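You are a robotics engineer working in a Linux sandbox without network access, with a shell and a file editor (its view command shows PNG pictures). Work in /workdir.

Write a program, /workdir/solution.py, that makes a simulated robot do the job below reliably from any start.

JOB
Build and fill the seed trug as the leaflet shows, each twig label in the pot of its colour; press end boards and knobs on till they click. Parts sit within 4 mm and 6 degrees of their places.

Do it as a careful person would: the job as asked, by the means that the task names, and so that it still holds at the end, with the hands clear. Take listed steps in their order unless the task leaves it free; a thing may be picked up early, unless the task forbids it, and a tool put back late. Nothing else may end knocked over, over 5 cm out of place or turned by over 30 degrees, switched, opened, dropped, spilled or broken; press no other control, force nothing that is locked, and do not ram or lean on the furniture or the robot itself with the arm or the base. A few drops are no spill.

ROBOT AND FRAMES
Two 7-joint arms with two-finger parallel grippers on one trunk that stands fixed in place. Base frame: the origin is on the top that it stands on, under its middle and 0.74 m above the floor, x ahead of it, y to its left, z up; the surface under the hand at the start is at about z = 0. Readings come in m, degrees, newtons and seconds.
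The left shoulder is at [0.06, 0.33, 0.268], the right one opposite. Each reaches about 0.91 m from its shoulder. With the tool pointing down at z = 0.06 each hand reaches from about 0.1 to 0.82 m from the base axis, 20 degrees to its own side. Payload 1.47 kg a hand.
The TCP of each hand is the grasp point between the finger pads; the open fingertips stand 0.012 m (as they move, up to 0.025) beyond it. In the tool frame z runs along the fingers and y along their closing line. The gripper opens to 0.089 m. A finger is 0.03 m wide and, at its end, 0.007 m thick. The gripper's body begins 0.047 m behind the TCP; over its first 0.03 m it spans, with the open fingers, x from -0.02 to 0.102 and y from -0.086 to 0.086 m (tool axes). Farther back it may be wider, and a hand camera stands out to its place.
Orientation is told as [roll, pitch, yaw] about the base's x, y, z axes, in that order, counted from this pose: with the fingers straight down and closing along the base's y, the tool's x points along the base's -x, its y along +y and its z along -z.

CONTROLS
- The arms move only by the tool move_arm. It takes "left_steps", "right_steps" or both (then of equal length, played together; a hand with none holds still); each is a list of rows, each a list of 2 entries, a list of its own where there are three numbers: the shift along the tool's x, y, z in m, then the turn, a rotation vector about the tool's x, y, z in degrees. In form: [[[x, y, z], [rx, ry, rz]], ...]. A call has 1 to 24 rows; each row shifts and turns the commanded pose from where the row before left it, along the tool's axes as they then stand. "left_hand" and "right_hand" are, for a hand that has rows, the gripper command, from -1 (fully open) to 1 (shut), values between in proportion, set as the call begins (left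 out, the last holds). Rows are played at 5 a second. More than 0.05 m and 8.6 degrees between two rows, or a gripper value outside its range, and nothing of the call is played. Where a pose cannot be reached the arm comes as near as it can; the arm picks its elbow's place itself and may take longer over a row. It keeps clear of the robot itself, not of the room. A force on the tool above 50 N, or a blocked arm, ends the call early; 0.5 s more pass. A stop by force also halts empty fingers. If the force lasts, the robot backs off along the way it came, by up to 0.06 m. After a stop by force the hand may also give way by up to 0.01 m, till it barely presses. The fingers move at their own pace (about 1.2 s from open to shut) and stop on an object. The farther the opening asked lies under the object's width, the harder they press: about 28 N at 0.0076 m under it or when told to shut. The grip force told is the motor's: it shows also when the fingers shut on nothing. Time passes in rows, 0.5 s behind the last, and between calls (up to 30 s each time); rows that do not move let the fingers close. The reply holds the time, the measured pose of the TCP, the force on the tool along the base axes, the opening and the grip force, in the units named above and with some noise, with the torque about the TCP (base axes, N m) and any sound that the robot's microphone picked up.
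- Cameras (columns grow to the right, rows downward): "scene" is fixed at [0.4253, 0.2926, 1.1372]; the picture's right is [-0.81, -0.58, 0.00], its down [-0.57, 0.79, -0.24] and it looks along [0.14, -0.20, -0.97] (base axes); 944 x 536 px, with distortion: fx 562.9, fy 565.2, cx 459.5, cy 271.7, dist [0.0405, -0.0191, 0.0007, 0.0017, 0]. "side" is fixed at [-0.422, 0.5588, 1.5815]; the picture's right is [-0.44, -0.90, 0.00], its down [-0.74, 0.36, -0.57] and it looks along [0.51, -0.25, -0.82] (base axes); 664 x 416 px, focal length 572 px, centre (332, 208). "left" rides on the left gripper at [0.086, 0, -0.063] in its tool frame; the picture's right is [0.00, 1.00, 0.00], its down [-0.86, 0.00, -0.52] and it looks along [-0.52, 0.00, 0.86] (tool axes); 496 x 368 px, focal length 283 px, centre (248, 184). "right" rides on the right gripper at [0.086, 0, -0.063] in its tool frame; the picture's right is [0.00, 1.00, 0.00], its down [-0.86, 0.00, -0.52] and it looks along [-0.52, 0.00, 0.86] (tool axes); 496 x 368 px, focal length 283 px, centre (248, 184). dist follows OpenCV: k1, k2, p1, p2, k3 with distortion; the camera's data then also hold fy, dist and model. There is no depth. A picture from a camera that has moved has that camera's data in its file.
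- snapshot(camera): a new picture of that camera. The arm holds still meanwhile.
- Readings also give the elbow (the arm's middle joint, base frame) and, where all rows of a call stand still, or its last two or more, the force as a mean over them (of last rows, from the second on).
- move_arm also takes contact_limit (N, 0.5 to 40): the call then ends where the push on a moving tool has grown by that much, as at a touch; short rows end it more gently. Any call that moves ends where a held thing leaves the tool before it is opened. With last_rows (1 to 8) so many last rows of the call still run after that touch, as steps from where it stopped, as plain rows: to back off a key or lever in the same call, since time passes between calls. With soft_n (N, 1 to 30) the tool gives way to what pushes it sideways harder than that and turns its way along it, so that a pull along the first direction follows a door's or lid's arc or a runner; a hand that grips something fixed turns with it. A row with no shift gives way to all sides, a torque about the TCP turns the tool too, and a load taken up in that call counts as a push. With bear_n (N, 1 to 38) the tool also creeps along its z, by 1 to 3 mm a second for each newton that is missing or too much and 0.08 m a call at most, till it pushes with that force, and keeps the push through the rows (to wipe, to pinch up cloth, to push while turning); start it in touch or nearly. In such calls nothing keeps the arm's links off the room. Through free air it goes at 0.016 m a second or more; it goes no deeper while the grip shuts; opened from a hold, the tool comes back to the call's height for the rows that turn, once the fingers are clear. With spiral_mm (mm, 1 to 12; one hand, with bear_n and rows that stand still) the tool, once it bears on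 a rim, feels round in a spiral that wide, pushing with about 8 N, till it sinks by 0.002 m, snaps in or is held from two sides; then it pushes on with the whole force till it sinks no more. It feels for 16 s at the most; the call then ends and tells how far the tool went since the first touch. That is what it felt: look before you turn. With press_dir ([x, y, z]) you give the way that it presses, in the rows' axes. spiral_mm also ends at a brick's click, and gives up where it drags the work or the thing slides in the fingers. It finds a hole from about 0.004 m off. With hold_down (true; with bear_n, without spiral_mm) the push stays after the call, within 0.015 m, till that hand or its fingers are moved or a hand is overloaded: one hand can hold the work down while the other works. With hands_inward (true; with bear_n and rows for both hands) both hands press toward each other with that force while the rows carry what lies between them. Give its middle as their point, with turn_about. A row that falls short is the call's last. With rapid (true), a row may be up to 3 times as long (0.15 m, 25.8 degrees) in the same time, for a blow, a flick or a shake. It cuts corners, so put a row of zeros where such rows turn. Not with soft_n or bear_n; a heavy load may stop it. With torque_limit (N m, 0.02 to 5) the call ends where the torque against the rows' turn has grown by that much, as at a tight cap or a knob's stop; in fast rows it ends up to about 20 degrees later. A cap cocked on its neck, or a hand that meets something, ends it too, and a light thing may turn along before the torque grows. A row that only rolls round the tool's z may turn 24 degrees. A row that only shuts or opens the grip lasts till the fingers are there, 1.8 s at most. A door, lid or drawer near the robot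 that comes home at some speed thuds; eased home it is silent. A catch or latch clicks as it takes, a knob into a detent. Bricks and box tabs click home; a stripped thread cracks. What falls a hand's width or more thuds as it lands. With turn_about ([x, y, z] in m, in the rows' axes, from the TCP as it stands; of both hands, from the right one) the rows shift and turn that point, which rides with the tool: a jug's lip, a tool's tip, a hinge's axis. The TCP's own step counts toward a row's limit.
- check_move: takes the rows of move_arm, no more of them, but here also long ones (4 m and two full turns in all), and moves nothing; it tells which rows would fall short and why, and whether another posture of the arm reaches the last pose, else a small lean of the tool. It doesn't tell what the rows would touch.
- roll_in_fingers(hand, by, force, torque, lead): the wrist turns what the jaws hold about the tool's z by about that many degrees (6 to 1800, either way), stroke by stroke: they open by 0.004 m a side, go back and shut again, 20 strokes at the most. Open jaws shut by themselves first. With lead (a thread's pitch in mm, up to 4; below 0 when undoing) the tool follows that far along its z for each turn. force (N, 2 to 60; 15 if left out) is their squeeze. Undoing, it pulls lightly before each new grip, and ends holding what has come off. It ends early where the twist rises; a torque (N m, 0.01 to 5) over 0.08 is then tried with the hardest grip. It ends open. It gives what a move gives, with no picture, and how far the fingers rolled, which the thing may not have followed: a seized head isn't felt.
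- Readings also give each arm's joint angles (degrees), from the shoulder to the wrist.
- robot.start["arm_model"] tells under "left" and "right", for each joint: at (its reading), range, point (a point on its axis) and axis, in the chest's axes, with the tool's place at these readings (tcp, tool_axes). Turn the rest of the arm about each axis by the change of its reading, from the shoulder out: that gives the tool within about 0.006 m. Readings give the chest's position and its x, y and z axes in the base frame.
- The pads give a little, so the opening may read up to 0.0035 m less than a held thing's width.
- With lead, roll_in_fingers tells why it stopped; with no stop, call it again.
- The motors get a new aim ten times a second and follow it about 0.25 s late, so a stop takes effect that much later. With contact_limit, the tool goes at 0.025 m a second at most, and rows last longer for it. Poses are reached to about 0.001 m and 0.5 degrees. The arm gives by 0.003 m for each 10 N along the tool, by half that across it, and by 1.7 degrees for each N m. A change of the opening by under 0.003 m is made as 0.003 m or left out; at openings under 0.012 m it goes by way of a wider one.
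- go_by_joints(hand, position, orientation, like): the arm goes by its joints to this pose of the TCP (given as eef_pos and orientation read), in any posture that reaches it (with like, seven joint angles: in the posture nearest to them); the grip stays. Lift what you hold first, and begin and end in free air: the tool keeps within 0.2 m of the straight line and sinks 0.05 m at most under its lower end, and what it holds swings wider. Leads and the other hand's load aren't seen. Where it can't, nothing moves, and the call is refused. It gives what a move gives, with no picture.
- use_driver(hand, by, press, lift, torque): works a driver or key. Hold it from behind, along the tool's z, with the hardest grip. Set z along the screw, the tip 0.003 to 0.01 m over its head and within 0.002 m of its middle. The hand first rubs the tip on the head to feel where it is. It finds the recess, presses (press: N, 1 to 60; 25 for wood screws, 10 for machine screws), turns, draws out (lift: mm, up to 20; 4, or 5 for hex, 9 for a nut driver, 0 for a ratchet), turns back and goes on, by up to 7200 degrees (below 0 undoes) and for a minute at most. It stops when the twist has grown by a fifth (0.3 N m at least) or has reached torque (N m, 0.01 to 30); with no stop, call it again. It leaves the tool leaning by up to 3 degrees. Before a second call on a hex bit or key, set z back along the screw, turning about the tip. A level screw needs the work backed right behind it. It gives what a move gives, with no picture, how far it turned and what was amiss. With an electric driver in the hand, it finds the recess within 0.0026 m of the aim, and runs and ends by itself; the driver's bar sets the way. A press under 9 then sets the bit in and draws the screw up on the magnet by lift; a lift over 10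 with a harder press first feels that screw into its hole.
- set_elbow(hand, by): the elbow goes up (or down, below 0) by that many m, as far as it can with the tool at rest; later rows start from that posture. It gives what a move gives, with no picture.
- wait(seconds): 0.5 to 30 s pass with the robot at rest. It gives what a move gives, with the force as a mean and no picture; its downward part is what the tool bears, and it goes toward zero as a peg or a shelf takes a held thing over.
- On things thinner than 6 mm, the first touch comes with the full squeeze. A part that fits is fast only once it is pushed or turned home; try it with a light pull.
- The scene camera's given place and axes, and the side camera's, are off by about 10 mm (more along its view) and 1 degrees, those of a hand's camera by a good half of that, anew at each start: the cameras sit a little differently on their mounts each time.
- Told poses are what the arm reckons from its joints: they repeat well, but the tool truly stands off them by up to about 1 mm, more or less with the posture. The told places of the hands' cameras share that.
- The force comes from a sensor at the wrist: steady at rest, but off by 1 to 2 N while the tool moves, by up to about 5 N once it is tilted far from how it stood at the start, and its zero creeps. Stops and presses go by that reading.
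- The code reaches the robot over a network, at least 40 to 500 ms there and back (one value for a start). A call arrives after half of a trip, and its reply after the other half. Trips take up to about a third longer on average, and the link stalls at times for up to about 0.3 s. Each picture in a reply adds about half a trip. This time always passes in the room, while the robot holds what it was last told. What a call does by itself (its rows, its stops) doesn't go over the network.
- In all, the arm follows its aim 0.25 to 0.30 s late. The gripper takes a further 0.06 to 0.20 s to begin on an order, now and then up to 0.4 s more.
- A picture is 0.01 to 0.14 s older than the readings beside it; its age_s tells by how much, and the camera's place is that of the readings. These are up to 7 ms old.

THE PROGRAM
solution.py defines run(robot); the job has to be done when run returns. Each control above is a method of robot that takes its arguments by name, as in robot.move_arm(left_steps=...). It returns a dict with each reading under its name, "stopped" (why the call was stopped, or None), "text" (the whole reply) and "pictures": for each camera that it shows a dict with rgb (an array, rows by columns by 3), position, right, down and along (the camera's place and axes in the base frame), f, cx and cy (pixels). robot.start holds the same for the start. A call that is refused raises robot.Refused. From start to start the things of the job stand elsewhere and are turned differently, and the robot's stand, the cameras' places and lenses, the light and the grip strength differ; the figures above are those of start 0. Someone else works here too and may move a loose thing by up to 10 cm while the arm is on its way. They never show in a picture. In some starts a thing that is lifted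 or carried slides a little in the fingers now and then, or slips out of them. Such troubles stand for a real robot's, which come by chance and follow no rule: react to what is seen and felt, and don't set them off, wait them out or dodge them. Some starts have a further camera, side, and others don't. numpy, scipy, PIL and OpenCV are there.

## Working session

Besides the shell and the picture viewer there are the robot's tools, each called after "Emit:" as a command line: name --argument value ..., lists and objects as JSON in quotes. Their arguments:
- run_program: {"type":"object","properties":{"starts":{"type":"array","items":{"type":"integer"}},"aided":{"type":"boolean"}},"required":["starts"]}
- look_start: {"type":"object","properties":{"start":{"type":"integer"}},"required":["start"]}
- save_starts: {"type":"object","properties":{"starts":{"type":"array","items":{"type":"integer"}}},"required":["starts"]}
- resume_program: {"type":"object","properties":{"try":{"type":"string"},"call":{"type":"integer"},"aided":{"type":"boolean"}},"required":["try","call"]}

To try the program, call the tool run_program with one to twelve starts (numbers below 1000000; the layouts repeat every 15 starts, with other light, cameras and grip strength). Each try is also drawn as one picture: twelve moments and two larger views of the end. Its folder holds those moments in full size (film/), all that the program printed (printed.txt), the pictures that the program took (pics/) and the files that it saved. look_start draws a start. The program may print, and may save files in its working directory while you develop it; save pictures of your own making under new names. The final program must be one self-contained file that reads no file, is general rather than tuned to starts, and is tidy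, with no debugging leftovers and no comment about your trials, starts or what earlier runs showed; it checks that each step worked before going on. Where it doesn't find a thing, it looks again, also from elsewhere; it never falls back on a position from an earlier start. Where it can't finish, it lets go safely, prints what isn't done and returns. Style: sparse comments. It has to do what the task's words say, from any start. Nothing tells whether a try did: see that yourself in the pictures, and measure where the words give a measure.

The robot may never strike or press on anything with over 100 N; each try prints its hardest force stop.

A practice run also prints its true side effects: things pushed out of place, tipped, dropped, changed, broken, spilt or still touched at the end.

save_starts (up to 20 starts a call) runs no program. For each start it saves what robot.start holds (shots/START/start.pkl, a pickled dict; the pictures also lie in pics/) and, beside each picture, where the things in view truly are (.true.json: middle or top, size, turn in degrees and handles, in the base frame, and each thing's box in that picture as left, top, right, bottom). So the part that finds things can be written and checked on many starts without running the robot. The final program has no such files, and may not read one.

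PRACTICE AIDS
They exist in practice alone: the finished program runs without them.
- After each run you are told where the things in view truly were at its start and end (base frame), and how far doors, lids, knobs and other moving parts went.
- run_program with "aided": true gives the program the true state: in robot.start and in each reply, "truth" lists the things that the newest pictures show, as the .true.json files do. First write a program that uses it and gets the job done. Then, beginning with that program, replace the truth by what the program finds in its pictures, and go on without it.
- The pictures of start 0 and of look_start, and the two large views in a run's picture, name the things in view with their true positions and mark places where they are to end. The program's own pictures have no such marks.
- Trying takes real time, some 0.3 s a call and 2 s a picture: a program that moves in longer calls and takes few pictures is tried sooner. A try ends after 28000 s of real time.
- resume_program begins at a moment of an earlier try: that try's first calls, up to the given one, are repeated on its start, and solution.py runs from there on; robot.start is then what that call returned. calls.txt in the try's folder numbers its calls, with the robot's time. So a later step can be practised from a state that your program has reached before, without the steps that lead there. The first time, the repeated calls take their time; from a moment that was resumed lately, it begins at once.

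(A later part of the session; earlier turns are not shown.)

```bash
cd /workdir && cat src/60_bench.py
```

```text
# ---------------------------------------------------------------- knowing where things are

NEEDED = {FLOOR: 1, LEAFLET: 1, PLATE: 1, END_RACK: 1, SLAT_RACK: 1, HANDLE: 1, HOLDER: 1, POT: 6, KNOB: 2}
TALL = {LEAFLET: 265, END_RACK: 155, HOLDER: 95}


def nearest_turn(pose, shape, like):
    """Of the poses at which the shape looks the same, the one turned least from `like`."""
    rest = pose[:3, :3].T @ like[:3, :3]
    yaw = np.degrees(np.arctan2(rest[1, 0] - rest[0, 1], rest[0, 0] + rest[1, 1]))
    return pose @ turn("z", shape.repeat * round(yaw / shape.repeat) if shape.repeat else yaw)


def camera_poses(target, distances, heights):
    """Tool poses from all round that have the target a little above the middle of the hand camera's picture."""
    return np.array([flat(*target, bearing) @ turn("y", 270 - height) @ turn("z", roll)
                     @ shift(z=-distance) @ turn("x", -9) @ inverse(LENS)
                     for bearing in range(0, 360, 15) for height in heights for roll in (90, -90)
                     for distance in distances])


class Bench:
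    """The table with all that is on it, the cameras and the hands."""

    def __init__(self, robot):
        self.robot, self.state = robot, robot.start
        self.hands = [Hand(self, name) for name in HANDS]
        self.scene = Camera()
        self.things, self.lost = [], []
        self.berth, self.clicks = 0.045, 0

    def all_of(self, shape):
        return [thing for thing in self.things if thing.shape is shape]

    def taken(self, *but):
        return join([thing.boxes() for thing in self.things if thing not in but])

    def obstacles(self, *but):
        """The room that things take, and all the room that one not yet found might take."""
        heights = [TALL.get(shape, 50) for shape in self.missing()]
        heights += [max(50, thing.whole().boxes.corners()[..., 2].max() / MM) for thing in self.lost]
        return self.taken(*but) + WALLS + (block(*np.ravel(TABLE) / MM, 0, max(heights)) if heights else Boxes())

    def clutter(self, *but):
        """The obstacles and the robot's fixed parts."""
        return join([self.obstacles(*but), MAST, *[hand.arm.column for hand in self.hands]])

    def body(self):
        return join([MAST, *[hand.body() for hand in self.hands]])

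    def picture(self, hand=None):
        name = hand.name if hand else "scene"
        picture = self.robot.snapshot(camera=name)["pictures"][name]
        if not hand:
            return View(picture, self.scene, self.body().grown(0.01))
        return View(picture, hand.camera, join([MAST, hand.arm.column, hand.other.body(),
                                                finger_boxes(hand.opening).at(hand.pose)]).grown(1.2 * MM))

    def viewpoints(self, hand, points, distances, heights, merit, but, others, screen):
        """Postures from which the hand's camera sees the points, as (merit, hand, joints), the best first.

        The arm keeps clear of the boxes in `others`; those in `screen` stand in its light.
        """
        poses = camera_poses((points.min(0) + points.max(0)) / 2, distances, heights)
        poses = np.concatenate([poses, [hand.pose]])
        joints, fine = hand.arm.solve(poses)
        tool, obstacles = hand.tool_boxes(), self.obstacles(hand.held)
        fine &= joints[:, 3] > 45
        fine[fine] = room(tool, poses[fine], obstacles) >= self.berth
        poses, joints = poses[fine], joints[fine]
        if not len(poses):
            return []
        elbow_room = hand.robot_room(joints, tool, others)
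        fine = (hand.arm_room(joints, obstacles) >= self.berth) & (elbow_room > 0.035)
        lenses = poses @ LENS
        seen = (points - lenses[:, None, :3, 3]) @ lenses[:, :3, :3]
        across, down = seen[..., 0] / seen[..., 2], seen[..., 1] / seen[..., 2]
        framed = (seen[..., 2] > 0.05) & (abs(across) < 0.8) & (down > -0.58) & (down < 0.55)
        framed &= (down < 0.12) | (abs(across) < 0.33)
        worth = framed * (0.2 / np.maximum(seen[..., 2], 0.15)) ** 0.5
        way = abs(joints - hand.joints).max(1)
        bonus = merit(lenses) * (1 - way / 1200) * np.where(way < 25, 1.1, 1.0) * (0.7 + 5 * elbow_room)
        bonus /= 1 + hand.dislike(joints)
        hiding = solids([thing for thing in self.things if thing not in but]) + screen + MAST
        likely = [k for k in np.argsort(-worth.mean(1) * bonus) if fine[k]][:150]
        scores = {k: (worth[k] * ~hiding.hide(lenses[k, :3, 3], points)).mean() * bonus[k] for k in likely}
        chosen = []
        for k in sorted(scores, key=lambda k: -scores[k]):
            if scores[k] > 0.02 and all(abs(joints[k] - joints[other]).max() > 35 for other in chosen):
                chosen.append(k)
        return [(scores[k], hand, joints[k]) for k in chosen[:5]]

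    def go_to_look(self, viewpoints):
        """Brings a hand to the best of the viewpoints that it can get to; returns that hand, or None."""
        viewpoints = sorted(viewpoints, key=lambda viewpoint: -viewpoint[0])
        for k, (_, hand, joints) in enumerate(viewpoints + viewpoints[:2]):
            with contextlib.suppress(Barred):
                hand.withdraw()
                hand.set_opening(FULL_OPENING)
                hand.travel(joints, thorough=k >= len(viewpoints))
                return hand
        return None

    def look_at(self, points, distances=(0.24, 0.32, 0.42), heights=(45, 60, 75), merit=lambda lenses: 1.0,
                hands=None, but=()):
        """A picture of the points by the free hand that sees them best."""
        others = {hand: hand.other.body_to_stay() for hand in hands or self.hands if not hand.held}
        hand = self.go_to_look([viewpoint for hand, other in others.items() for viewpoint
                                in self.viewpoints(hand, points, distances, heights, merit, but, other, other)])
        if not hand:
            raise Barred("no place to look from")
        return self.picture(hand)

    def sweep(self, order):
        """Pictures of one patch of the table after another, from above and then from lower down."""
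        patch = grid((-0.12, 0.13), (-0.12, 0.13), 0.04) + 0.02 * UP
        for heights in ((65, 80, 90), (40, 55)):
            for points in sorted((centre + patch for centre in grid((0.15, 0.9), (-0.25, 0.26), 0.24)), key=order):
                with contextlib.suppress(Barred):
                    yield self.look_at(points, (0.3, 0.38, 0.48), heights)

    def place_by_sight(self, thing, views, slack=RESTING):
        """Fits a thing and its load to the views: True if they bear it out, False if not, None if it hardly shows."""
        before = thing.pose
        if support(views, thing.with_load(), self.things)[1] < 12:
            return None
        fit(views, {thing: slack}, self.things, (6, 4, 2.5, 1.5))
        if support(views, thing.with_load(), self.things)[0] > 0.5:
            return True
        thing.move(before)
        return False

    def find_again(self, thing, views, near=True):
        """Searches the views for a thing that no longer stands where it did."""
        before = thing.pose
        covered = self.taken(*thing.with_load())
        rest = turn("z", -yaw_of(before)) @ shift(*-before[:2, 3]) @ before
        for view in views:
            pose, score = view.find(thing.whole(), rest, covered, before[:3, 3] if near else None)
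            if score > 0.5:
                thing.move(nearest_turn(pose, thing.shape, before))
                if self.place_by_sight(thing, views):
                    return True
                thing.move(before)
        return False

    def notice(self, views):
        """Brings what is believed up to date with the views; returns the things that they bear out."""
        seen = []
        for thing in self.things:
            if not thing.carrier and all(hand.held is not thing for hand in self.hands):
                before, distance = thing.pose, min(apart(view.pose, thing.pose) for view in views)
                there = self.place_by_sight(thing, views, NUDGED)
                if there or (there is False and self.find_again(thing, views)):
                    seen += thing.with_load()
                    if distance > thing.seen_from + 0.05 and apart(before, thing.pose) < 0.005:
                        thing.move(before)
                    else:
                        thing.seen_from = distance
        for thing in seen:
            if thing.shape in PAINTED:
                thing.tints += [tint for view in views for tint in view.tint(thing, solids(self.things, thing))]
        return seen

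    def take_stock(self, view, shapes=NEEDED):
        """Adds the things that are still missing and show in the view."""
        for shape in shapes:
            while shape in self.missing():
                rest = shift(z=PLATE_STAND if shape is PLATE else 0)
                thing = Thing(shape, rest)
                for part, place in STOCK.get(shape, []):
                    Thing(part, place, thing)
                pose, score = view.find(thing.whole(), rest, self.taken().grown(2 * MM))
                if score < (0.72 if shape.radius < 0.05 or shape is HANDLE else 0.5):
                    break
                thing.move(pose)
                self.things += thing.with_load()

    def missing(self):
        return [shape for shape, count in NEEDED.items() if len(self.all_of(shape)) < count]

    def forget(self, thing):
        self.things = [other for other in self.things if other not in thing.with_load()]

    def lose(self, thing):
        thing.rest_on(None)
        self.forget(thing)
        self.lost.append(thing)

    def free_seats(self, shape):
        return [(rack, seat) for rack in self.things for part, seat in STOCK.get(rack.shape, [])
                if part is shape and all(apart(rack.pose @ seat, thing.pose) > 0.015 for thing in rack.load)]

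    def spot(self, thing, views, around, seats):
        """Fits a lost thing to the views in every way in which it may lie; returns the best (share, pose, carrier)."""
        shape, covered, things = thing.whole(), self.taken(), self.things + thing.with_load()
        guesses = [(carrier.pose @ seat, NUDGED, carrier) for carrier, seat in self.free_seats(thing.shape) + seats]
        guesses += [(view.find(shape, rest, covered, around)[0], RESTING, None)
                    for rest in RESTS.get(thing.shape, [np.eye(4)]) for view in views[-2:]]
        if thing.shape in RESTS:
            guesses += [(pose, SETTLED, None) for pose in tumbled_poses(views, shape, around, self.things)]
        found = [(0.0, thing.pose, None)]
        for pose, slack, carrier in guesses:
            if pose is not None:
                thing.move(pose)
                fit(views, {thing: slack}, things, (8, 6, 4, 2.5, 1.5))
                share, count = support(views, thing.with_load(), things)
                others = [other for other in self.things if other.shape is not HOLDER and other is not carrier]
                share -= solids(others).contain(apply(thing.pose, shape.skin()[0])).mean() + 0.08 * (slack is SETTLED)
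                found.append((share * count / (count + 10), thing.pose, carrier))
        return max(found, key=lambda one: one[0])

    def search_round(self, thing, around, seats):
        """Looks for a lost thing round a spot, from one side after another; True once it is borne out from close by."""
        def novelty(lenses):
            sights = [unit(lenses[:, :3, 3] - around) @ unit(view.eye - around) for view in views]
            return 0.2 + ramp(np.max(sights, 0), 0.97, 0.6) if views else 1.0

        views, patch = [], around + grid((-0.1, 0.11), (-0.1, 0.11), 0.04) + 0.02 * UP
        for heights in ((75, 90), (45, 60), (45, 60), (30, 45)):
            with contextlib.suppress(Barred):
                views.append(self.look_at(patch, (0.26, 0.32, 0.4), heights, novelty))
                self.notice(views[-1:])
                share, pose, _ = self.spot(thing, views, around, seats) if len(views) > 1 else (0, None, None)
                if share > 0.4:
                    thing.move(pose)
                    views.append(self.look_at(outline_points(thing), (0.2, 0.26, 0.34), (35, 50, 65), novelty))
                    share, pose, carrier = self.spot(thing, views, around, seats)
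                if share > 0.56:
                    ways_up = [pose, pose @ shift(z=0.02) @ turn("y", 180)] if thing.shape is KNOB else [pose]
                    thing.move(max(ways_up, key=lambda up: sum(view.hollowness(up, self.taken()) for view in views)))
                    thing.rest_on(carrier)
                    return True
        return False

    def locate(self, thing, seats):
        """Searches for a lost thing, first round where it was last and then all over the table."""
        before = thing.pose
        last = apply(before, thing.shape.heart) * [1, 1, 0]

        def spots():
            yield last
            for view in self.sweep(lambda points: np.linalg.norm(points.mean(0) - last)):
                self.notice([view])
                found = [view.find(thing.whole(), rest, self.taken()) for rest in RESTS.get(thing.shape, [np.eye(4)])]
                pose, score = max(found, key=lambda one: one[1])
                if score > 0.55:
                    yield apply(pose, thing.shape.heart) * [1, 1, 0]

        if not any(self.search_round(thing, around, seats) for around in spots()):
            thing.move(before)
            raise Stuck(f"the {thing} was not found")
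        if thing.shape in (PLATE, HANDLE) and lean_of(thing.pose) > 120:
            thing.move(thing.pose @ shift(z=thing.shape.edges["point"][:, 2].max()) @ turn("x", 180))
        thing.move(nearest_turn(thing.pose, thing.shape, before))
        self.lost.remove(thing)
        self.things += thing.with_load()

    def make_sure_of(self, shape):
        """Finds a large thing anew with a hand's camera, first where it is believed to be."""
        guesses = self.all_of(shape)
        for guess in guesses:
            self.forget(guess)

        def looks():
            for guess in guesses:
                front = guess.pose[:3, :3] @ (LEAFLET_FACE[:3, 2] if shape is LEAFLET else UP)
                with contextlib.suppress(Barred):
                    yield self.look_at(outline_points(guess), (0.38, 0.46, 0.54), (45, 60, 75),
                                       lambda lenses: ramp(-lenses[:, :3, 2] @ front, 0.4, 0.9))
            yield from self.sweep(lambda points: abs(points[:, 0].mean() - 0.5))

        for view in looks():
            self.take_stock(view, [shape])
            if self.all_of(shape):
                return
        raise Trouble(f"the {shape.name} was not found")

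    def register(self, view, anchor):
        """Nudges a view whose camera is not yet set right till the anchor shows where it is believed to be."""
        def spread(some, scale):
            return some @ twist(CHANCE.normal(size=(len(some), 6)) * MOUNTING * scale / 2)

        sharp = anchor.whole()
        sharp.edges["depth"][::2] /= 3
        turned = np.array([anchor.pose @ turn("z", yaw) for yaw in range(-6, 7, 3)])
        shifts = np.concatenate([grid((-0.06, 0.06), (-0.06, 0.06), 0.007) + z * UP for z in np.linspace(-0.04, 0.04, 9)])
        seen = Thing(anchor.shape, best_pose({view: view.free_of(view.body)}, sharp, turned, shifts, spread)[0])
        fit([view], {seen: 2 * MOUNTING}, [seen], (8, 6, 4, 3, 2))
        view.nudge = view.nudge @ inverse(view.pose) @ anchor.pose @ inverse(seen.pose) @ view.pose
        return support([view], [anchor], [anchor])[0] > 0.6

    def calibrate(self, overview):
        """Sets the cameras right on their mounts by looking at the floor from several sides."""
        floor = self.all_of(FLOOR)[0]
        views = []
        for hand in self.hands:
            own = []

            def novelty(lenses):
                likeness = [np.einsum("nij,ij->n", lenses[:, :3, :3], view.told[:3, :3]) for view in own]
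                return 3.2 - np.max(likeness, 0).clip(0.3) if own else 1.0

            for _ in range(3):
                own.append(self.look_at(outline_points(floor), (0.27, 0.34, 0.42), (50, 65, 80), novelty, [hand], [floor]))
            views += own
        views = [view for view in [*views, overview] if self.register(view, floor)]
        cameras = [hand.camera for hand in self.hands]
        fit(views, {floor: RESTING * 2}, [floor], (2, 6, 4, 3, 2, 1.5), cameras + [self.scene])
        good = [view for view in views if support([view], [floor], [floor])[0] > 0.6
                and abs(untwist(view.nudge) / POSTURE).max() < 5]
        return views if all(sum(view.camera is camera for view in good) == 3 for camera in cameras) else None

    def adjust(self, views):
        """Refines the cameras' mounts and all places together."""
        fit(views, {thing: RESTING for thing in self.things if not thing.carrier}, self.things, (6, 6, 4, 3, 2, 1.5),
            [hand.camera for hand in self.hands] + [self.scene])

    def survey(self):
        """Finds every part, first in the scene camera's picture and then with the hands' cameras."""
        for hand in self.hands:
            hand.glide(raised(hand.pose, max(0.4 - hand.pose[2, 3], 0.01)), 0.03)
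            hand.repose(hand.aloft)
            hand.repose(hand.parked)
        overview = self.picture()
        self.take_stock(overview)
        self.make_sure_of(LEAFLET)
        for attempt in range(3):
            if attempt or not self.all_of(FLOOR):
                self.make_sure_of(FLOOR)
            views = self.calibrate(overview)
            if views:
                break
            for hand in self.hands:
                hand.park()
            overview = self.picture()
        else:
            raise Trouble("the cameras could not be set right on the floor")
        self.things = self.all_of(FLOOR) + self.all_of(LEAFLET)
        for view in reversed(views):
            self.take_stock(view)
        self.adjust(views)
        self.berth = 0.02
        seen = [thing for view in views[:-1] for thing in self.notice([view])]

        def well_seen(points):
            hiding = solids(self.things)
            return np.any([view.frames(points, 15) & ~(hiding + view.body).hide(view.eye, points) for view in views], 0)

        sweep = self.sweep(lambda points: well_seen(points).mean())
        for _ in range(50):
            unseen = [thing for thing in self.things if thing not in seen or (thing.shape in PAINTED and not thing.tints)]
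            if unseen:
                thing = unseen[0].carrier or unseen[0]
                view = self.look_at(outline_points(*thing.with_load()), but=thing.with_load())
                seen += self.notice([view])
                if thing not in seen:
                    self.forget(thing)
            elif self.missing():
                view = next(sweep, None)
                if not view:
                    break
                seen += self.notice([view])
            else:
                self.adjust(views)
                return self.name_colours()
            self.take_stock(view)
            views.append(view)
        raise Trouble("not found: " + ", ".join(shape.name for shape in self.missing()))

    def name_colours(self):
        for shape in PAINTED:
            things = self.all_of(shape)
            tints = [np.average([t[1:] for t in thing.tints], 0, [t[0] for t in thing.tints]) for thing in things]
            misses = np.linalg.norm(np.array(tints)[:, None] - list(PAINTS.values()), axis=2)
            for k, paint in zip(*linear_sum_assignment(misses ** 2)):
                things[k].colour = list(PAINTS)[paint]


def outline_points(*things):
    return np.concatenate([apply(thing.pose, thing.shape.edges["point"][:90 // len(things)]) for thing in things])
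```

```bash
cd /workdir && cat src/70_grips.py
```

```text
# ---------------------------------------------------------------- choosing a grip

HEIGHTS = np.array([0, 0.008, 0.02, 0.035, 0.05, 0.07, 0.095, 0.125, 0.16, 0.2, 0.25])
TILTS = (0, 10, -10, 20, -20, 30, -30, 40, -40, 50, -50, 60, -60)


class Grasp:
    """A way to hold a part: the tool's pose in the part's frame, and the openings (given in mm) round it.

    With a lean the tool comes a little askew, and the part rights itself between the pads as they shut.
    A grasp that is not firm takes a board by its edges, where it may stay askew.
    """

    def __init__(self, point, pad, width, tilt, cost=0.0, yaw=0.0, spare=16.0, lean=0.0, roll=0.0, firm=True):
        self.width, self.wide, self.loose, self.firm = width * MM, (width + spare) * MM, (width + 9) * MM, firm
        tips = (shift(*np.multiply(point, MM)) @ turn("x", roll) @ turn("z", yaw) @ FINGERS_DOWN @ turn("y", tilt)
                @ shift(z=pad * MM))
        back = shift(z=-tip_reach(self.width))
        self.pose = tips @ back
        self.entry = raised(tips, (self.wide / 2 + 0.002) * abs(np.sin(np.radians(lean)))) @ turn("x", lean) @ back
        self.cost = cost + min(abs(tilt), 90) / 20 + abs(lean) / 2


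def off_table(height, pad, tilt):
    return max(height, 1.8 + pad * np.cos(np.radians(tilt)) + 15.3 * abs(np.sin(np.radians(tilt))))


def all_round(point, width, tilts, cost, pads=(6, 2.5, -1), **options):
    """Grasps at a point from either side, tilted within a range."""
    return [Grasp(point, pad, width, tilt, cost + (pads[0] - pad) / 2.5, **options)
            for pad in pads for tilt in range(-165, 181, 15) if tilts[0] <= abs(tilt) <= tilts[1]]


def across(z, width):
    """Grasps over the height of a long part that lies on its side."""
    return [grasp for x in (20, -20, 40, -40, 60, -60, 80, -80) for roll in (90, -90)
            for grasp in all_round((x, 0, z), width, (0, 30), 4 + abs(abs(x) - 40) / 40, roll=roll, firm=False)]


PLATE_WEBS = ((0, 0, 0, 29, 0), (66, 0, 0, 29, 1.5), (-66, 0, 0, 29, 1.5),
              *[(x, y, 90, 25, 1.5) for x in (33, -33) for y in (35, -35)])
PLATE_DIPS = (*[(tilt, z, 0) for tilt in (0, 8, 15, 20) for z in (-4, -1.5)], (30, 0.4, 5.5), (40, 2.6, 9.3),
              (0, 1, 0), (10, 3.6, 0), (20, 6.1, 5), (30, 8.6, 7))
GRASPS = {
    END: [Grasp((0, 0, z), 10, 10, tilt, (z - 87) / 20) for z in (87, 93, 99) for tilt in TILTS[:9]],
    SLAT: [Grasp((x, 0, 34 - pad), pad, 8, tilt, abs(x) / 30 + (9 - pad) / 2)
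           for x in range(-96, 97, 12) for pad in (9, 5) for tilt in TILTS[:9] if not tilt or not x % 24],
    PLATE: [Grasp(apply(flat(x, y, z, yaw), (-lead * side, 0, 0)), 0, width, tilt * side, cost + (z + 4) / 3, yaw, 34)
            for x, y, yaw, width, cost in PLATE_WEBS for tilt, z, lead in PLATE_DIPS for side in {1, -1 if tilt else 1}],
    HANDLE: [Grasp((x, 0, off_table(0, 5, tilt)), 5, 22, tilt, abs(x) / 30, spare=20 - abs(lean) * 0.7, lean=lean)
             for x in (0, 25, -25, 50, -50, 75, -75, 95, -95) for tilt in TILTS[:9]
             for lean in (0, 7, -7, 11, -11, 15, -15) if abs(tilt) < 15 or not lean],
    POT: [Grasp((0, 0, 43), 6, 46.5, tilt, (16 - spare) / 4, spare=spare) for tilt in TILTS for spare in (16, 9)],
    LABEL: [Grasp((0, 0, 78), 9, 9, tilt, spare=15) for tilt in TILTS],
    KNOB: [Grasp((0, 0, off_table(10, 6, tilt)), 6, 19.5, tilt, (20 - spare) / 8, spare=spare)
           for tilt in TILTS for spare in (20, 9)],
}
FALLEN_GRASPS = {
    END: [*all_round((0, 0, 129), 8, (0, 135), 4, yaw=90, firm=False),
          *all_round((0, 0, 124), 8, (0, 60), 4, yaw=90, firm=False),
          *all_round((0, 0, -17), 60, (90, 120), 3, yaw=90, firm=False),
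          *all_round((0, 0, -7), 60, (135, 180), 3, yaw=90, firm=False),
          *[grasp for x in (35, -35) for grasp in all_round((x, 0, 50), 10, (45, 105), 2, [6])]],
    SLAT: across(17, 34) + [grasp for x in (40, -40, 80, -80) for grasp in all_round((x, 0, 4), 8, (135, 180), 3, [6])],
    HANDLE: across(6, 12),
    POT: [grasp for z, tilts in ((40, (75, 120)), (31, (120, 165))) for spare in (16, 9)
          for grasp in all_round((0, 0, z), 46.5, tilts, 5 - spare / 4, [6], spare=spare)],
    LABEL: [grasp for z in (69, 45, 20) for grasp in all_round((0, 0, z), 9, (60, 135), (69 - z) / 10, spare=15)],
    KNOB: [grasp for z, tilts in ((18, (60, 120)), (12, (60, 120)), (6, (135, 165)))
           for grasp in all_round((0, 0, z), 19.5, tilts, (18 - z) / 5)],
    PLATE: [],
}
FALLEN_GRASPS = {shape: [grasp for grasp in grasps
                         if hand_boxes(grasp.width + 2 * MM).at(grasp.pose).gaps(shape.solid).min() > 0.8 * MM]
                 for shape, grasps in FALLEN_GRASPS.items()}
PUSHES = {shape: [Grasp((0, 0, top), 0, 0, tilt, spare=0) for tilt in (0, 7, -7, 14, -14, 21, -21)]
          for shape, top in ((END, 136), (KNOB, 22))}
RISE = {END: 0.095, SLAT: 0.07, PLATE: 0.07, HANDLE: 0.05, POT: 0.07, LABEL: 0.07, KNOB: 0.05}


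def pushes_on(thing):
    """Ways to set shut fingertips on the middle of a thing, however it lies."""
    middle = apply(thing.pose, thing.shape.skin()[0]).mean(0)
    pushes = []
    for yaw, tilt in itertools.product(range(0, 360, 20), (0, 15, -15, 30, -30)):
        push = Grasp((0, 0, 0), 0, 0, tilt, yaw=yaw, spare=0)
        poses = inverse(thing.pose) @ [shift(*middle + UP * height) @ push.pose for height in np.arange(0, 0.1, MM)]
        push.pose = push.entry = poses[np.argmax(gaps_at(hand_boxes(0.0), poses, thing.shape.solid, 0.003) > 0.002)]
        pushes.append(push)
    return pushes


class Stand:
    """A tool pose at which a part is taken or left, with the pose above it from which the tool comes straight."""

    def __init__(self, part, tools, postures, cost):
        self.part, self.cost = part, cost
        self.tool, self.above, self.joints, self.joints_above = tools[0], tools[-1], postures[0], postures[-1]
        self.rise, self.up = apart(self.above, self.tool), unit((self.above - self.tool)[:3, 3])


class Access:
    """The stands from which the hands can take a thing at a pose, or leave it there.

    `elbow` is the gap that the arm's links have to keep from the obstacles.
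    """

    def __init__(self, thing, pose, obstacles, taking=False, elbow=0.008, grace=0.0, flipped=False):
        self.thing, self.shape, self.taking, self.flipped = thing, thing.shape, taking, flipped
        self.obstacles, self.elbow, self.grace = obstacles.grown(-grace), elbow, grace
        self.own = thing.shape.solid.at(pose)
        self.grasps = GRASPS[self.shape] + FALLEN_GRASPS[self.shape] * has_fallen(pose)
        self.poses = np.array([pose @ turn("z", yaw) for yaw in range(0, 360, thing.shape.repeat or 4)])
        self.stands = functools.cache(lambda hand, grasp: list(self.search(hand, grasp)))

    def open_to(self, hands):
        return any(self.stands(hand, grasp) for grasp in self.grasps for hand in hands)

    def search(self, hand, grasp):
        entry, opening = (grasp.entry, grasp.wide) if self.taking else (grasp.pose, grasp.loose)
        opened, carried = hand_boxes(opening), self.shape.boxes.at(inverse(entry))
        fingers, other = opened + finger_boxes(grasp.width), hand.other.body(hand.other.parked).grown(-self.grace)
        poses = self.poses[abs(self.poses[:, 2] @ grasp.pose[:, 1]) < 0.8]
        poses = poses[room(fingers, poses @ entry, Boxes()) > 0.0005 - self.grace]
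        poses = poses[gaps_at(fingers, poses @ entry, self.obstacles, 0.002) > 0.0012]
        if not len(poses):
            return
        postures, fine = hand.arm.solve(poses @ entry, hand.arm.flipped_guess(poses @ entry) if self.flipped else None)
        fine = np.flatnonzero(fine & (hand.robot_room(postures, opened, other) > 0.008))
        for k in fine[::len(fine) // 20 + 1]:
            closing = (poses[k] @ grasp.pose)[:3, 1] * self.taking
            column = np.array([raised(poses[k] @ entry, height, unit(UP - closing * closing[2])) for height in HEIGHTS])
            gap = gaps_at(fingers, column, self.obstacles, 0.015)
            joints, fine = hand.arm.solve(column, postures[k] if self.flipped else None)
            elbow_room = np.minimum(hand.robot_room(joints, opened, other),
                                    hand.arm_room(joints, self.obstacles) + 0.008 - self.elbow)
            fine &= (gap > 0.0012) & (elbow_room > 0.008) & (abs(joints[:, 6] - joints[0, 6]) < 90)
            fine &= gaps_at(opened, column, self.own, MM) > 0
            clear = np.minimum(gap, room(carried, column, self.obstacles, 0.015)).clip(None, 0.012)
            clear *= (HEIGHTS >= RISE[self.shape]) & np.logical_and.accumulate(fine)
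            way = slice(clear.argmax() + 1)
            tight = (3 * ramp(gap[way].min(), 0.007, 0.001) + 2 * ramp(clear.max(), 0.012, 0.006)
                     + 3 * ramp(elbow_room[way].min(), 0.025, 0.008))
            strain = (ramp(joints[way, 3].min(), 60, 25) + 2 * ramp(joints[way, 3].max(), 150, 165)
                      + ramp(abs(joints[0, 6]), 130, 210) + 4 * abs(closing[2])
                      + 3 * ramp(lean_of(column[0]), 135, 70))
            dislike = hand.dislike(joints[way][-1])
            if clear.max() > 0.006 and dislike < 12:
                yield Stand(poses[k], column[way], joints[way], tight + strain + dislike)


class Plan:
    def __init__(self, thing, hand, grasp, take, leave):
        self.thing, self.hand, self.grasp, self.take = thing, hand, grasp, take
        turning = abs(take.joints - leave.joints).max() + abs(take.joints - hand.joints).max()
        self.cost = grasp.cost + take.cost + leave.cost + turning / 400


def cheapest(options):
    return min(filter(None, options), key=lambda option: option.cost, default=None)


def best_plan(hands, source, target, grasps=None):
    """The best hand and grasp to bring a thing from one pose to another, or None."""
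    best = None
    for grasp in sorted(source.grasps if grasps is None else grasps, key=lambda grasp: grasp.cost):
        if best and grasp.cost > best.cost - 0.4:
            break
        best = cheapest([best] + [Plan(source.thing, hand, grasp, take, leave) for hand in hands
                                  for take in source.stands(hand, grasp) for leave in target.stands(hand, grasp)])
    return best
```

```bash
cd /workdir && sed -n 1,270p src/80_job.py
```

```text
# ---------------------------------------------------------------- the job

GATES = {END: [0.019], SLAT: [0.042], PLATE: [0.125, 0.026], POT: [0.032], LABEL: [0.043], HANDLE: [0.028],
         KNOB: [0.016]}
BOARDS = (END, SLAT, HANDLE)
SEATED = {END: 0.004, SLAT: 0.003, PLATE: 0.003, POT: 0.004, LABEL: 0.008, HANDLE: 0.003, KNOB: 0.005}


class Awkward(Trouble):
    """A part cannot be put in as it is held."""


class Place:
    """Where a part is to go: a seat in the frame of what will carry it, or a pose on the table."""

    def __init__(self, shape, carrier, seat, colour=""):
        self.shape, self.carrier, self.seat, self.colour = shape, carrier, seat, colour
        self.gates = GATES[shape] if carrier else [0.015]
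        self.thing = None
        self.loose = bool(carrier) and carrier.shape is FLOOR and shape in PUSHES

    def __str__(self):
        return f"{self.colour} {self.shape.name}".strip()

    @property
    def pose(self):
        return self.carrier.pose @ self.seat if self.carrier else self.seat

    def fits(self, thing, leeway=1.0):
        pose = nearest_turn(self.pose, thing.shape, thing.pose)
        off = np.linalg.norm(apply(pose, thing.shape.heart) - apply(thing.pose, thing.shape.heart))
        leeway *= 1.6 if thing.shape is LABEL else 1.0
        return off < 0.0035 * leeway and angle_between(pose, thing.pose) < 5 * leeway


def leaflet_steps(floor, pots):
    return [*[Place(END, floor, flat(x, 0, 0.014, 90)) for x in (-0.105, 0.105)],
            *[Place(SLAT, floor, shift(0, y, 0.0155)) for y in (0.0702, -0.0702)],
            Place(PLATE, floor, shift(z=0.032)),
            *[Place(POT, floor, shift(x * MM, y * MM, 0.014), colour) for colour, (x, y) in POT_PLACES.items()],
            *[Place(LABEL, pots[colour], shift(z=0.012), colour) for colour in POT_PLACES],
            Place(HANDLE, floor, shift(z=0.126)),
            *[Place(KNOB, floor, shift(x, 0, 0.138)) for x in (-0.105, 0.105)]]


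class Job:
    def __init__(self, robot):
        self.bench = Bench(robot)
        self.steps = []

    def prepare(self):
        """Surveys the table; the trug's back is the side that faces the leaflet, or away from the robot."""
        bench = self.bench
        bench.survey()
        floor = bench.all_of(FLOOR)[0]
        back = bench.all_of(LEAFLET)[0].pose[:3, 1] + [1, 0, 0]
        if floor.pose[:3, 1] @ back < 0:
            floor.move(floor.pose @ turn("z", 180))
        self.steps = leaflet_steps(floor, {pot.colour: pot for pot in bench.all_of(POT)})

    # ------------------------------------------------------------ planning

    def resting_places(self, thing, *further):
        """Places at which a part can be put down for a while, the handiest first."""
        bench, shape = self.bench, thing.shape
        yield from (Place(shape, rack, seat) for rack, seat in bench.free_seats(shape))
        for hand in bench.hands:
            if not hand.held:
                hand.park()
        spots, bare = bench.picture().bare_table()
        obstacles = bench.clutter(thing)
        for rest in [rest for rest in RESTS[shape] if shape is not PLATE or not rest[2, 3]] + list(further):
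            yaws = range(0, 360, 30) if shape.repeat or lean_of(rest) > 1 else [0]
            poses = np.array([flat(*spot, yaw) @ rest for spot in spots[bare > 0.035][::23] for yaw in yaws])
            points = shape.edges["point"][:60] @ poses[:, :3, :3].transpose(0, 2, 1) + poses[:, None, :3, 3]
            cells = np.rint((points[..., :2] - spots[0, :2]) / 0.005).astype(int) @ [1, len(np.unique(spots[:, 0]))]
            margin = bare[cells.clip(0, len(bare) - 1)].min(1)
            poses, margin = poses[margin > 0.015], margin[margin > 0.015]
            reach = np.min([np.linalg.norm(poses[:, :2, 3] - hand.arm.shoulder[:2], axis=1) for hand in bench.hands], 0)
            costs = (abs(reach - 0.5) + 0.2 * np.linalg.norm(poses[:, :3, 3] - thing.pose[:3, 3], axis=1)
                     - 3 * np.minimum(margin, 0.06) + 0.05 * CHANCE.random(len(poses)))
            for pose in poses[np.argsort(costs)[:60]]:
                if gaps_at(shape.boxes, pose, obstacles, 0.02)[0] > 0.012:
                    yield Place(shape, None, pose)

    def access(self, thing, pose=None, elbow=0.008):
        """How a thing can be left at a pose, or taken where it is."""
        obstacles = self.bench.obstacles(thing)
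        if pose is not None:
            return Access(thing, pose, obstacles, False, elbow)
        access = Access(thing, thing.pose, obstacles, True, elbow)
        if has_fallen(thing.pose) or access.open_to(self.bench.hands):
            return access
        return Access(thing, thing.pose, obstacles, True, elbow, flipped=True)

    def stopover(self, source, target):
        """A plan that brings a thing to where it is handier for the target, or more upright; and that place."""
        hands, thing = self.bench.hands, source.thing
        if source.open_to(hands):
            onward = [grasp for grasp in source.grasps if any(target.stands(hand, grasp) for hand in hands)]
            for stop in self.resting_places(thing):
                plan = best_plan(hands, source, self.access(thing, stop.pose))
                if plan and (lean_of(thing.pose) - 45 > lean_of(stop.pose) > 45 or best_plan(
                        hands, Access(thing, stop.pose, target.obstacles, True, target.elbow), target, onward)):
                    return plan, stop
        return None

    def plan_for(self, things, place):
        """The best plan to bring one of the things to the place, or else to a stopover, and where it leads; or None.

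        A board that has fallen over is taken up anyhow, for the other hand to take it over.
        """
        hands = self.bench.hands
        for elbow in (0.008, 0.002):
            pairs = [(self.access(thing, None, elbow), self.access(thing, place.pose, elbow)) for thing in things]
            plan = cheapest(best_plan(hands, *pair) for pair in pairs) or cheapest(
                best_plan(hands, source, source) for source, _ in pairs
                if place.shape in BOARDS and has_fallen(source.thing.pose))
            move = (plan, place) if plan else next(filter(None, (self.stopover(*pair) for pair in pairs)), None)
            if move:
                return move
        return None

    def meeting(self, giver, place):
        """A posture in which a hand can hold its part out to the other hand, and the other's plan; or None."""
        thing, obstacles, taker = giver.held, self.bench.obstacles(giver.held), giver.other
        leans = [turn("x", roll) for roll in (0, 25, -25, 45, -45)] + [turn("y", pitch) for pitch in (40, -40, 90, -90)]
        poses = np.array([flat(x, y, z, yaw) @ lean for x in (0.4, 0.5, 0.6) for y in (-0.1, 0, 0.1)
                          for z in (0.22, 0.3) for yaw in range(0, 360, 15) for lean in leans])
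        tools, tool = poses @ inverse(giver.grip), giver.tool_boxes()
        joints, fine = giver.arm.solve(tools)
        poses, tools, joints = poses[fine], tools[fine], joints[fine]
        gaps = np.min([room(tool, tools, obstacles), giver.arm_room(joints, obstacles),
                       giver.robot_room(joints, tool, taker.body(taker.parked))], 0)
        facing = tools[:, 1, 2] * np.sign(taker.arm.shoulder[1])
        costs = giver.dislike(joints) - facing + CHANCE.random(len(poses))
        target, found = self.access(thing, place.pose), []
        firm = GRASPS[thing.shape] + [grasp for grasp in FALLEN_GRASPS[thing.shape] if grasp.firm]
        onward = [grasp for grasp in firm if target.stands(taker, grasp)]
        for k in [k for k in np.argsort(costs) if gaps[k] > 0.04][:200]:
            source = Access(thing, poses[k], obstacles + giver.body(joints[k]).grown(0.015), True)
            plan = best_plan([taker], source, target if onward else source, onward or GRASPS[thing.shape])
            if plan:
                found.append((joints[k], plan))
            if len(found) == 12:
                break
        return min(found, key=lambda meeting: meeting[1].cost, default=None)

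    def stand_for(self, hand, place):
        """Where the hand has to be to leave its part at the place as it holds it now, broadside to the other hand."""
        def cost(stand):
            broadside = abs(stand.tool[:2, 1] @ unit((hand.other.arm.shoulder * [0, 1, 0] - stand.tool[:3, 3] / 2)[:2]))
            return stand.cost + abs(stand.joints - hand.joints).max() / 400 - 0.8 * broadside

        for elbow, grace in ((0.008, 0.0), (0.003, 0.002)):
            access = Access(hand.held, place.pose, self.bench.obstacles(hand.held), False, elbow, grace)
            stands = access.stands(hand, hand.grasp_as_held())
            if stands:
                return min(stands, key=cost)
        return None

    # ------------------------------------------------------------ taking

    def confirm(self, hand, thing):
        """Makes sure by the hand's own camera that the thing is where the hand is heading."""
        bench, believed = self.bench, thing.pose
        view = bench.picture(hand)
        if thing is hand.other.held:
            hand.other.sight_load([view, bench.picture(hand.other)])
        elif thing not in bench.notice([view]) or not bench.place_by_sight(thing, [view], NUDGED):
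            bench.lose(thing)
        if bench.lost or apart(thing.pose, believed) > 0.006 or angle_between(thing.pose, believed) > 8:
            raise Trouble(f"the {thing} is not where it was")

    def reach_down(self, hand, thing, grasp, stand):
        """Comes down on a thing, with a look from above and another from just over it; returns the tool's goal."""
        def goal(height=0.0):
            return raised(nearest_turn(thing.pose, thing.shape, stand.part) @ grasp.entry, height, stand.up)

        hand.set_opening(grasp.wide)
        hand.approach(stand)
        self.confirm(hand, thing)
        top = (thing.boxes().corners() @ stand.up).max()
        tips = (finger_boxes(grasp.wide).at(goal()).corners() @ stand.up).min()
        over = np.clip(top + 0.008 - tips, 0.008, stand.rise * 0.8)
        way = straight(hand.pose, goal(stand.rise * 0.9), 0.01)
        touched = hand.follow(way + straight(way[-1], goal(over), 0.005), contact_limit=4)
        if not touched:
            self.confirm(hand, thing)
            way = straight(hand.pose, goal(over * 0.8), 0.005)
            touched = hand.follow(way + straight(way[-1], goal(), 0.003), contact_limit=3)
        if not hand.is_at(goal(), 0.002 if touched else 0.005):
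            hand.failed.append(stand.joints_above)
            raise Trouble(f"the fingers did not get to the {thing}")
        return goal()

    def pick(self, plan):
        """Takes a thing from where it rests, or out of the other hand."""
        hand, thing, grasp, giver = plan.hand, plan.thing, plan.grasp, plan.hand.other
        hand.arrive(self.reach_down(hand, thing, grasp, plan.take), 0.0013)
        hand.set_opening(0.0)
        if abs(hand.opening - grasp.width + MM) > 0.004:
            hand.set_opening(grasp.wide)
            if thing is not giver.held:
                self.bench.lose(thing)
            raise Trouble(f"the fingers missed the {thing}")
        thing.move(nearest_turn(thing.pose, thing.shape, plan.take.part))
        hand.take(thing, grasp)
        if thing is giver.held:
            giver.held = None
            giver.set_opening(giver.grasp.wide)
            giver.glide(giver.pose @ shift(z=-0.04), 0.008, contact_limit=5)
        hand.withdraw()
        self.sight_held(hand)

    def regrasp(self, hand, place):
        """Hands a part that is held awkwardly over to the other hand, or else puts it down to be taken anew."""
        meeting = hand.held.shape in BOARDS and hand.grasp not in GRASPS[hand.held.shape] and self.meeting(hand, place)
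        if meeting:
            hand.travel(meeting[0])
            self.pick(meeting[1])
        else:
            self.set_down(hand)

    # ------------------------------------------------------------ putting

    def post_watcher(self, hand, place, stand):
        """Brings the other hand's camera to where it sees the held part go in; returns the hands that see it."""
        thing, bench = hand.held, self.bench
        poses = [raised(stand.part, height) for height in place.gates]
        points = np.concatenate([apply(pose, thing.shape.edges["point"][:60]) for pose in poses])
        others = hand.body() + hand.body(stand.joints)
        screen = hand.body(hand.arm.solve(raised(stand.tool, place.gates[-1]), stand.joints)[0])

        def broadside(lenses):
            sight = unit(lenses[:, :3, 3] - points.mean(0))
            return 0.15 + abs(sight @ stand.tool[:3, 1])

        watcher = bench.go_to_look(bench.viewpoints(hand.other, points, (0.17, 0.22, 0.28, 0.36), (20, 32, 45, 58),
                                                    broadside, [thing], others, screen))
        return [watcher, hand] if watcher else [hand]

    def sight_held(self, hand, eyes=None, carrier=None):
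        """Measures how the part sits in the fingers, and where it is against what is to carry it."""
        thing, bench = hand.held, self.bench
        views = [bench.picture(one) for one in eyes or [hand]]
        if carrier and carrier not in bench.notice(views):
            bench.lose(carrier)
            raise Trouble(f"the {carrier} is not where it was")
        hand.sight_load(views)
        if carrier:
            fit(views, {thing: hand.grip_slack(), carrier: NUDGED}, bench.things, (2.5, 1.5), axes={thing: hand.pose})
            hand.grip = inverse(hand.pose) @ thing.pose
        return views

    def tool_for(self, hand, place, height=0.0):
        thing = hand.held
        return nearest_turn(raised(place.pose, height), thing.shape, thing.pose) @ inverse(hand.grip)

    def line_up(self, hand, place, gate, eyes):
        """Brings the held part by sight to a height right over its seat."""
        for _ in range(4):
            self.sight_held(hand, eyes, place.carrier)
            goal = self.tool_for(hand, place, gate)
            aside = np.linalg.norm((goal - hand.pose)[:2, 3]) + angle_between(hand.pose, goal) / 600
            off = np.hypot(aside, (goal - hand.pose)[2, 3])
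            if aside > 0.012:
                raise Trouble(f"the {hand.held} is no longer over its place")
            if off > 0.0012:
                level = raised(goal, max(hand.pose[2, 3] - goal[2, 3], 0) * 0.8)
```

```bash
cd /workdir && sed -n 271,520p src/80_job.py
```

```text
                way = straight(hand.pose, level, 0.005) if off > 0.01 else [hand.pose]
                hand.follow(way + straight(way[-1], goal, 0.005), contact_limit=6)
            if off < 0.004:
                break

    def height(self, hand, place):
        return hand.held.pose[2, 3] - place.pose[2, 3]

    def lower(self, hand, place, height, enough):
        """Lowers the held part to a height over its seat, feeling round for the way in if it catches."""
        for catches in range(3):
            step = 0.002 if self.height(hand, place) - height < 0.05 else 0.004
            goal = raised(hand.pose, height - self.height(hand, place)) if catches else self.tool_for(hand, place, height)
            hand.glide(goal, step, contact_limit=5)
            if self.height(hand, place) > enough and catches < 2:
                hand.bear(9, spiral=3 * catches)
            if self.height(hand, place) <= enough:
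                return True
        return False

    def insert(self, hand, place, eyes):
        gates = place.gates
        stages = [(gate, below, below + 0.004) for gate, below in zip(gates, gates[1:])]
        stages.append((gates[-1], -0.003, SEATED[place.shape]))
        for _ in range(3):
            for gate, below, enough in stages:
                if self.height(hand, place) > gate - 0.004:
                    self.line_up(hand, place, gate, eyes)
                if not self.lower(hand, place, below, enough):
                    break
            else:
                return
            hand.glide(raised(hand.pose, gate + 0.002 - self.height(hand, place)), 0.005)
        raise Awkward(f"the {hand.held} does not go in")

    def press(self, hand, forces):
        """Bears down ever harder till there is a click."""
        clicks = self.bench.clicks
        for force in forces:
            if self.bench.clicks == clicks:
                hand.bear(force)

    def check(self, place, views, leeway=1.0):
        """Looks whether a part that was let go sits in its place, from further sides while there is doubt."""
        bench, thing = self.bench, place.thing
        slack = {thing: SETTLED, **({place.carrier: NUDGED} if place.carrier else {})}
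        for heights, enough in ((None, 0.45), ((30, 45), 0.4), ((60, 75), 0.3)):
            if heights:
                with contextlib.suppress(Barred):
                    views = [*views, bench.look_at(outline_points(thing), (0.2, 0.26, 0.34), heights, but=[thing])]
            thing.move(nearest_turn(place.pose, thing.shape, thing.pose))
            fit(views, slack, bench.things, (6, 4, 2.5, 1.5))
            shows = support(views, [thing], bench.things)[0] > enough
            if shows and place.fits(thing, leeway):
                return thing.move(nearest_turn(place.pose, thing.shape, thing.pose))
        place.thing = None
        if not shows:
            bench.lose(thing)
        raise Trouble(f"the {thing} does not sit right")

    def put(self, hand, place):
        thing, bench = hand.held, self.bench
        stand = self.stand_for(hand, place)
        if not stand:
            raise Awkward(f"the {thing} cannot be put in as it is held")
        hand.approach(stand)
        eyes = self.post_watcher(hand, place, stand)
        clicks = bench.clicks
        self.insert(hand, place, eyes)
        if place.loose:
            if bench.clicks == clicks and hand.grasp in GRASPS[thing.shape]:
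                self.press(hand, (12, 17, 21, 25))
            place.loose = bench.clicks == clicks
        hand.held, place.thing = None, thing
        thing.rest_on(place.carrier)
        thing.move(nearest_turn(place.pose, thing.shape, thing.pose))
        hand.set_opening(hand.grasp.loose)
        hand.withdraw()
        self.check(place, [bench.picture(one) for one in eyes])

    def set_down(self, hand):
        """Puts the held part down anywhere, at worst just as it hangs in the fingers."""
        lowest = (hand.held.boxes() + finger_boxes(hand.grasp.loose).at(hand.pose)).bottom().min()
        for place in self.resting_places(hand.held, shift(*-hand.held.pose[:2, 3], 0.002 - lowest) @ hand.held.pose):
            if self.stand_for(hand, place):
                return self.put(hand, place)
        raise Trouble(f"no place to put the {hand.held} down")

    def touch(self, access, pushes):
        """Comes down on a part with shut fingertips; returns the hand, or None if there is no way."""
        plan = best_plan(self.bench.hands, access, access, pushes)
        if not plan:
            return None
        plan.hand.set_opening(0.0)
        plan.hand.approach(plan.take)
        plan.hand.glide(raised(plan.take.tool, 0.008), 0.005, contact_limit=5)
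        plan.hand.glide(raised(plan.take.tool, -0.006), 0.002, contact_limit=5)
        return plan.hand

    def push_home(self, place):
        """Presses on a part's top till it clicks."""
        bench, thing, clicks = self.bench, place.thing, self.bench.clicks
        hand = self.touch(self.access(thing), PUSHES[thing.shape])
        if hand:
            self.press(hand, (14, 20, 26, 32, 38))
            hand.withdraw()
        place.loose = bench.clicks == clicks
        if place.loose:
            raise Stuck(f"the {thing} did not click")

    def drag(self, thing):
        """Slides a part that cannot be taken where it lies to where it has more room."""
        bench, points = self.bench, apply(thing.pose, thing.shape.skin()[0])
        dots, clutter = Boxes([shift(*point) for point in points], 0 * points, 0 * points[:, 0]), bench.clutter(thing)

        def passing(boxes, way):
            return boxes.at([shift(*-way * part) for part in np.linspace(0, 1, 7)])

        def roominess(way):
            inward = ramp(np.linalg.norm((points + way - [0.5, 0, 0]) * [1, 1.3, 0], axis=1), 0.5, 0.35)
            return (dots.at(shift(*way)).gaps(clutter, 0.04) + 0.05 * inward).mean()

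        least, pushes = min(dots.gaps(clutter).min(), 0) - MM, pushes_on(thing)
        ways = sorted(grid((-0.09, 0.1), (-0.09, 0.1), 0.01), key=roominess, reverse=True)
        for way in [way for way in ways if dots.gaps(passing(clutter, way)).min() > least][:30:3]:
            hand = self.touch(Access(thing, thing.pose, passing(bench.obstacles(thing), way), True), pushes)
            if hand:
                return hand.bear(5, rows=hand.rows_through(straight(hand.pose, shift(*way) @ hand.pose, 0.008)))

    # ------------------------------------------------------------ the steps

    def recover(self, place):
        """Gets the hands into the clear and finds what has gone astray."""
        for hand in self.bench.hands:
            hand.withdraw()
        for thing in list(self.bench.lost):
            self.bench.locate(thing, [(place.carrier, place.seat)] * (thing.shape is place.shape))

    def advance(self, place, things):
        """Makes the next move toward having a part fast in its place."""
        holder = next((hand for hand in self.bench.hands if hand.held), None)
        if place.thing:
            self.push_home(place)
        elif holder:
            try:
                self.put(holder, place)
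            except Awkward as trouble:
                print(f"{place}: {trouble}")
                self.regrasp(holder, place)
        elif any(map(place.fits, things)):
            place.thing = next(filter(place.fits, things))
            place.thing.rest_on(place.carrier)
        elif move := self.plan_for(things, place):
            plan, stop = move
            self.pick(plan)
            if stop is not place:
                self.put(plan.hand, stop)
        else:
            thing = things[CHANCE.integers(len(things))]
            if has_fallen(thing.pose):
                self.drag(thing)
            self.bench.lose(thing)
            raise Stuck(f"no way to take the {thing}")

    def parts_for(self, place):
        done = [step.thing for step in self.steps]
        return [thing for thing in self.bench.things + self.bench.lost
                if thing.shape is place.shape and thing.colour == place.colour and thing not in done]

    def mount(self, place, things):
        """Gets one of the things into the place, whatever goes wrong on the way."""
        for thing in things:
            if has_fallen(thing.pose) and thing in self.bench.things:
                self.bench.lose(thing)
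        patience = 24
        while patience > 0:
            patience -= 1
            try:
                self.recover(place)
                self.advance(place, things)
            except Trouble as trouble:
                print(f"{place}: {trouble}")
                patience -= 6 * isinstance(trouble, Stuck)
            if place.thing and not place.loose:
                return
        raise Trouble(f"gave up on the {place}")

    def fetch_early(self):
        """Brings nearer what could not be reached past the half-built trug."""
        bench = self.bench
        for k, place in enumerate(self.steps):
            gone = [thing for step in self.steps[:k + 1] for thing in bench.all_of(step.shape)]
            later = join([bench.obstacles(*gone), *[step.shape.boxes.at(step.pose) for step in self.steps[:k]]])
            for thing in self.parts_for(place):
                if not Access(thing, thing.pose, later, True, 0.016).open_to(bench.hands):
                    move = self.stopover(self.access(thing), Access(thing, place.pose, later))
                    if move:
                        self.mount(move[1], [thing])

    def inspect(self):
        """Looks the finished trug over from two sides."""
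        bench, floor = self.bench, self.bench.all_of(FLOOR)[0]
        points, parts = outline_points(*floor.with_load()), floor.with_load()
        views = [bench.look_at(points, (0.27, 0.34, 0.42), (35, 45, 55), but=parts,
                               merit=lambda lenses: 1.2 + lenses[:, :3, 2] @ floor.pose[:3, 1] * side)
                 for side in (1, -1)]
        bench.notice(views)
        for place in self.steps:
            try:
                self.check(place, views, 2.0)
            except Trouble as trouble:
                print(f"{place}: {trouble}")

    def undone(self):
        return [place for place in self.steps if not place.thing or place.loose]

    def build(self):
        self.prepare()
        self.fetch_early()
        for _ in range(3):
            for place in self.undone():
                self.mount(place, self.parts_for(place))
            self.inspect()
            if not self.undone():
                break

    def finish(self):
        """Puts down what is still held and takes the hands away."""
        for hand in self.bench.hands:
            with contextlib.suppress(Trouble):
                if hand.held:
                    self.set_down(hand)
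        for hand in self.bench.hands * 2:
            with contextlib.suppress(Trouble):
                hand.park()


def run(robot):
    job = Job(robot)
    try:
        job.build()
    except Trouble as trouble:
        print(f"Stopped: {trouble}.")
    job.finish()
    if not job.steps:
        print("Not done: no part of the trug is built.")
    elif job.undone():
        print("Not done: " + ", ".join(map(str, job.undone())) + ".")
    else:
        print("The trug is built and filled.")
```

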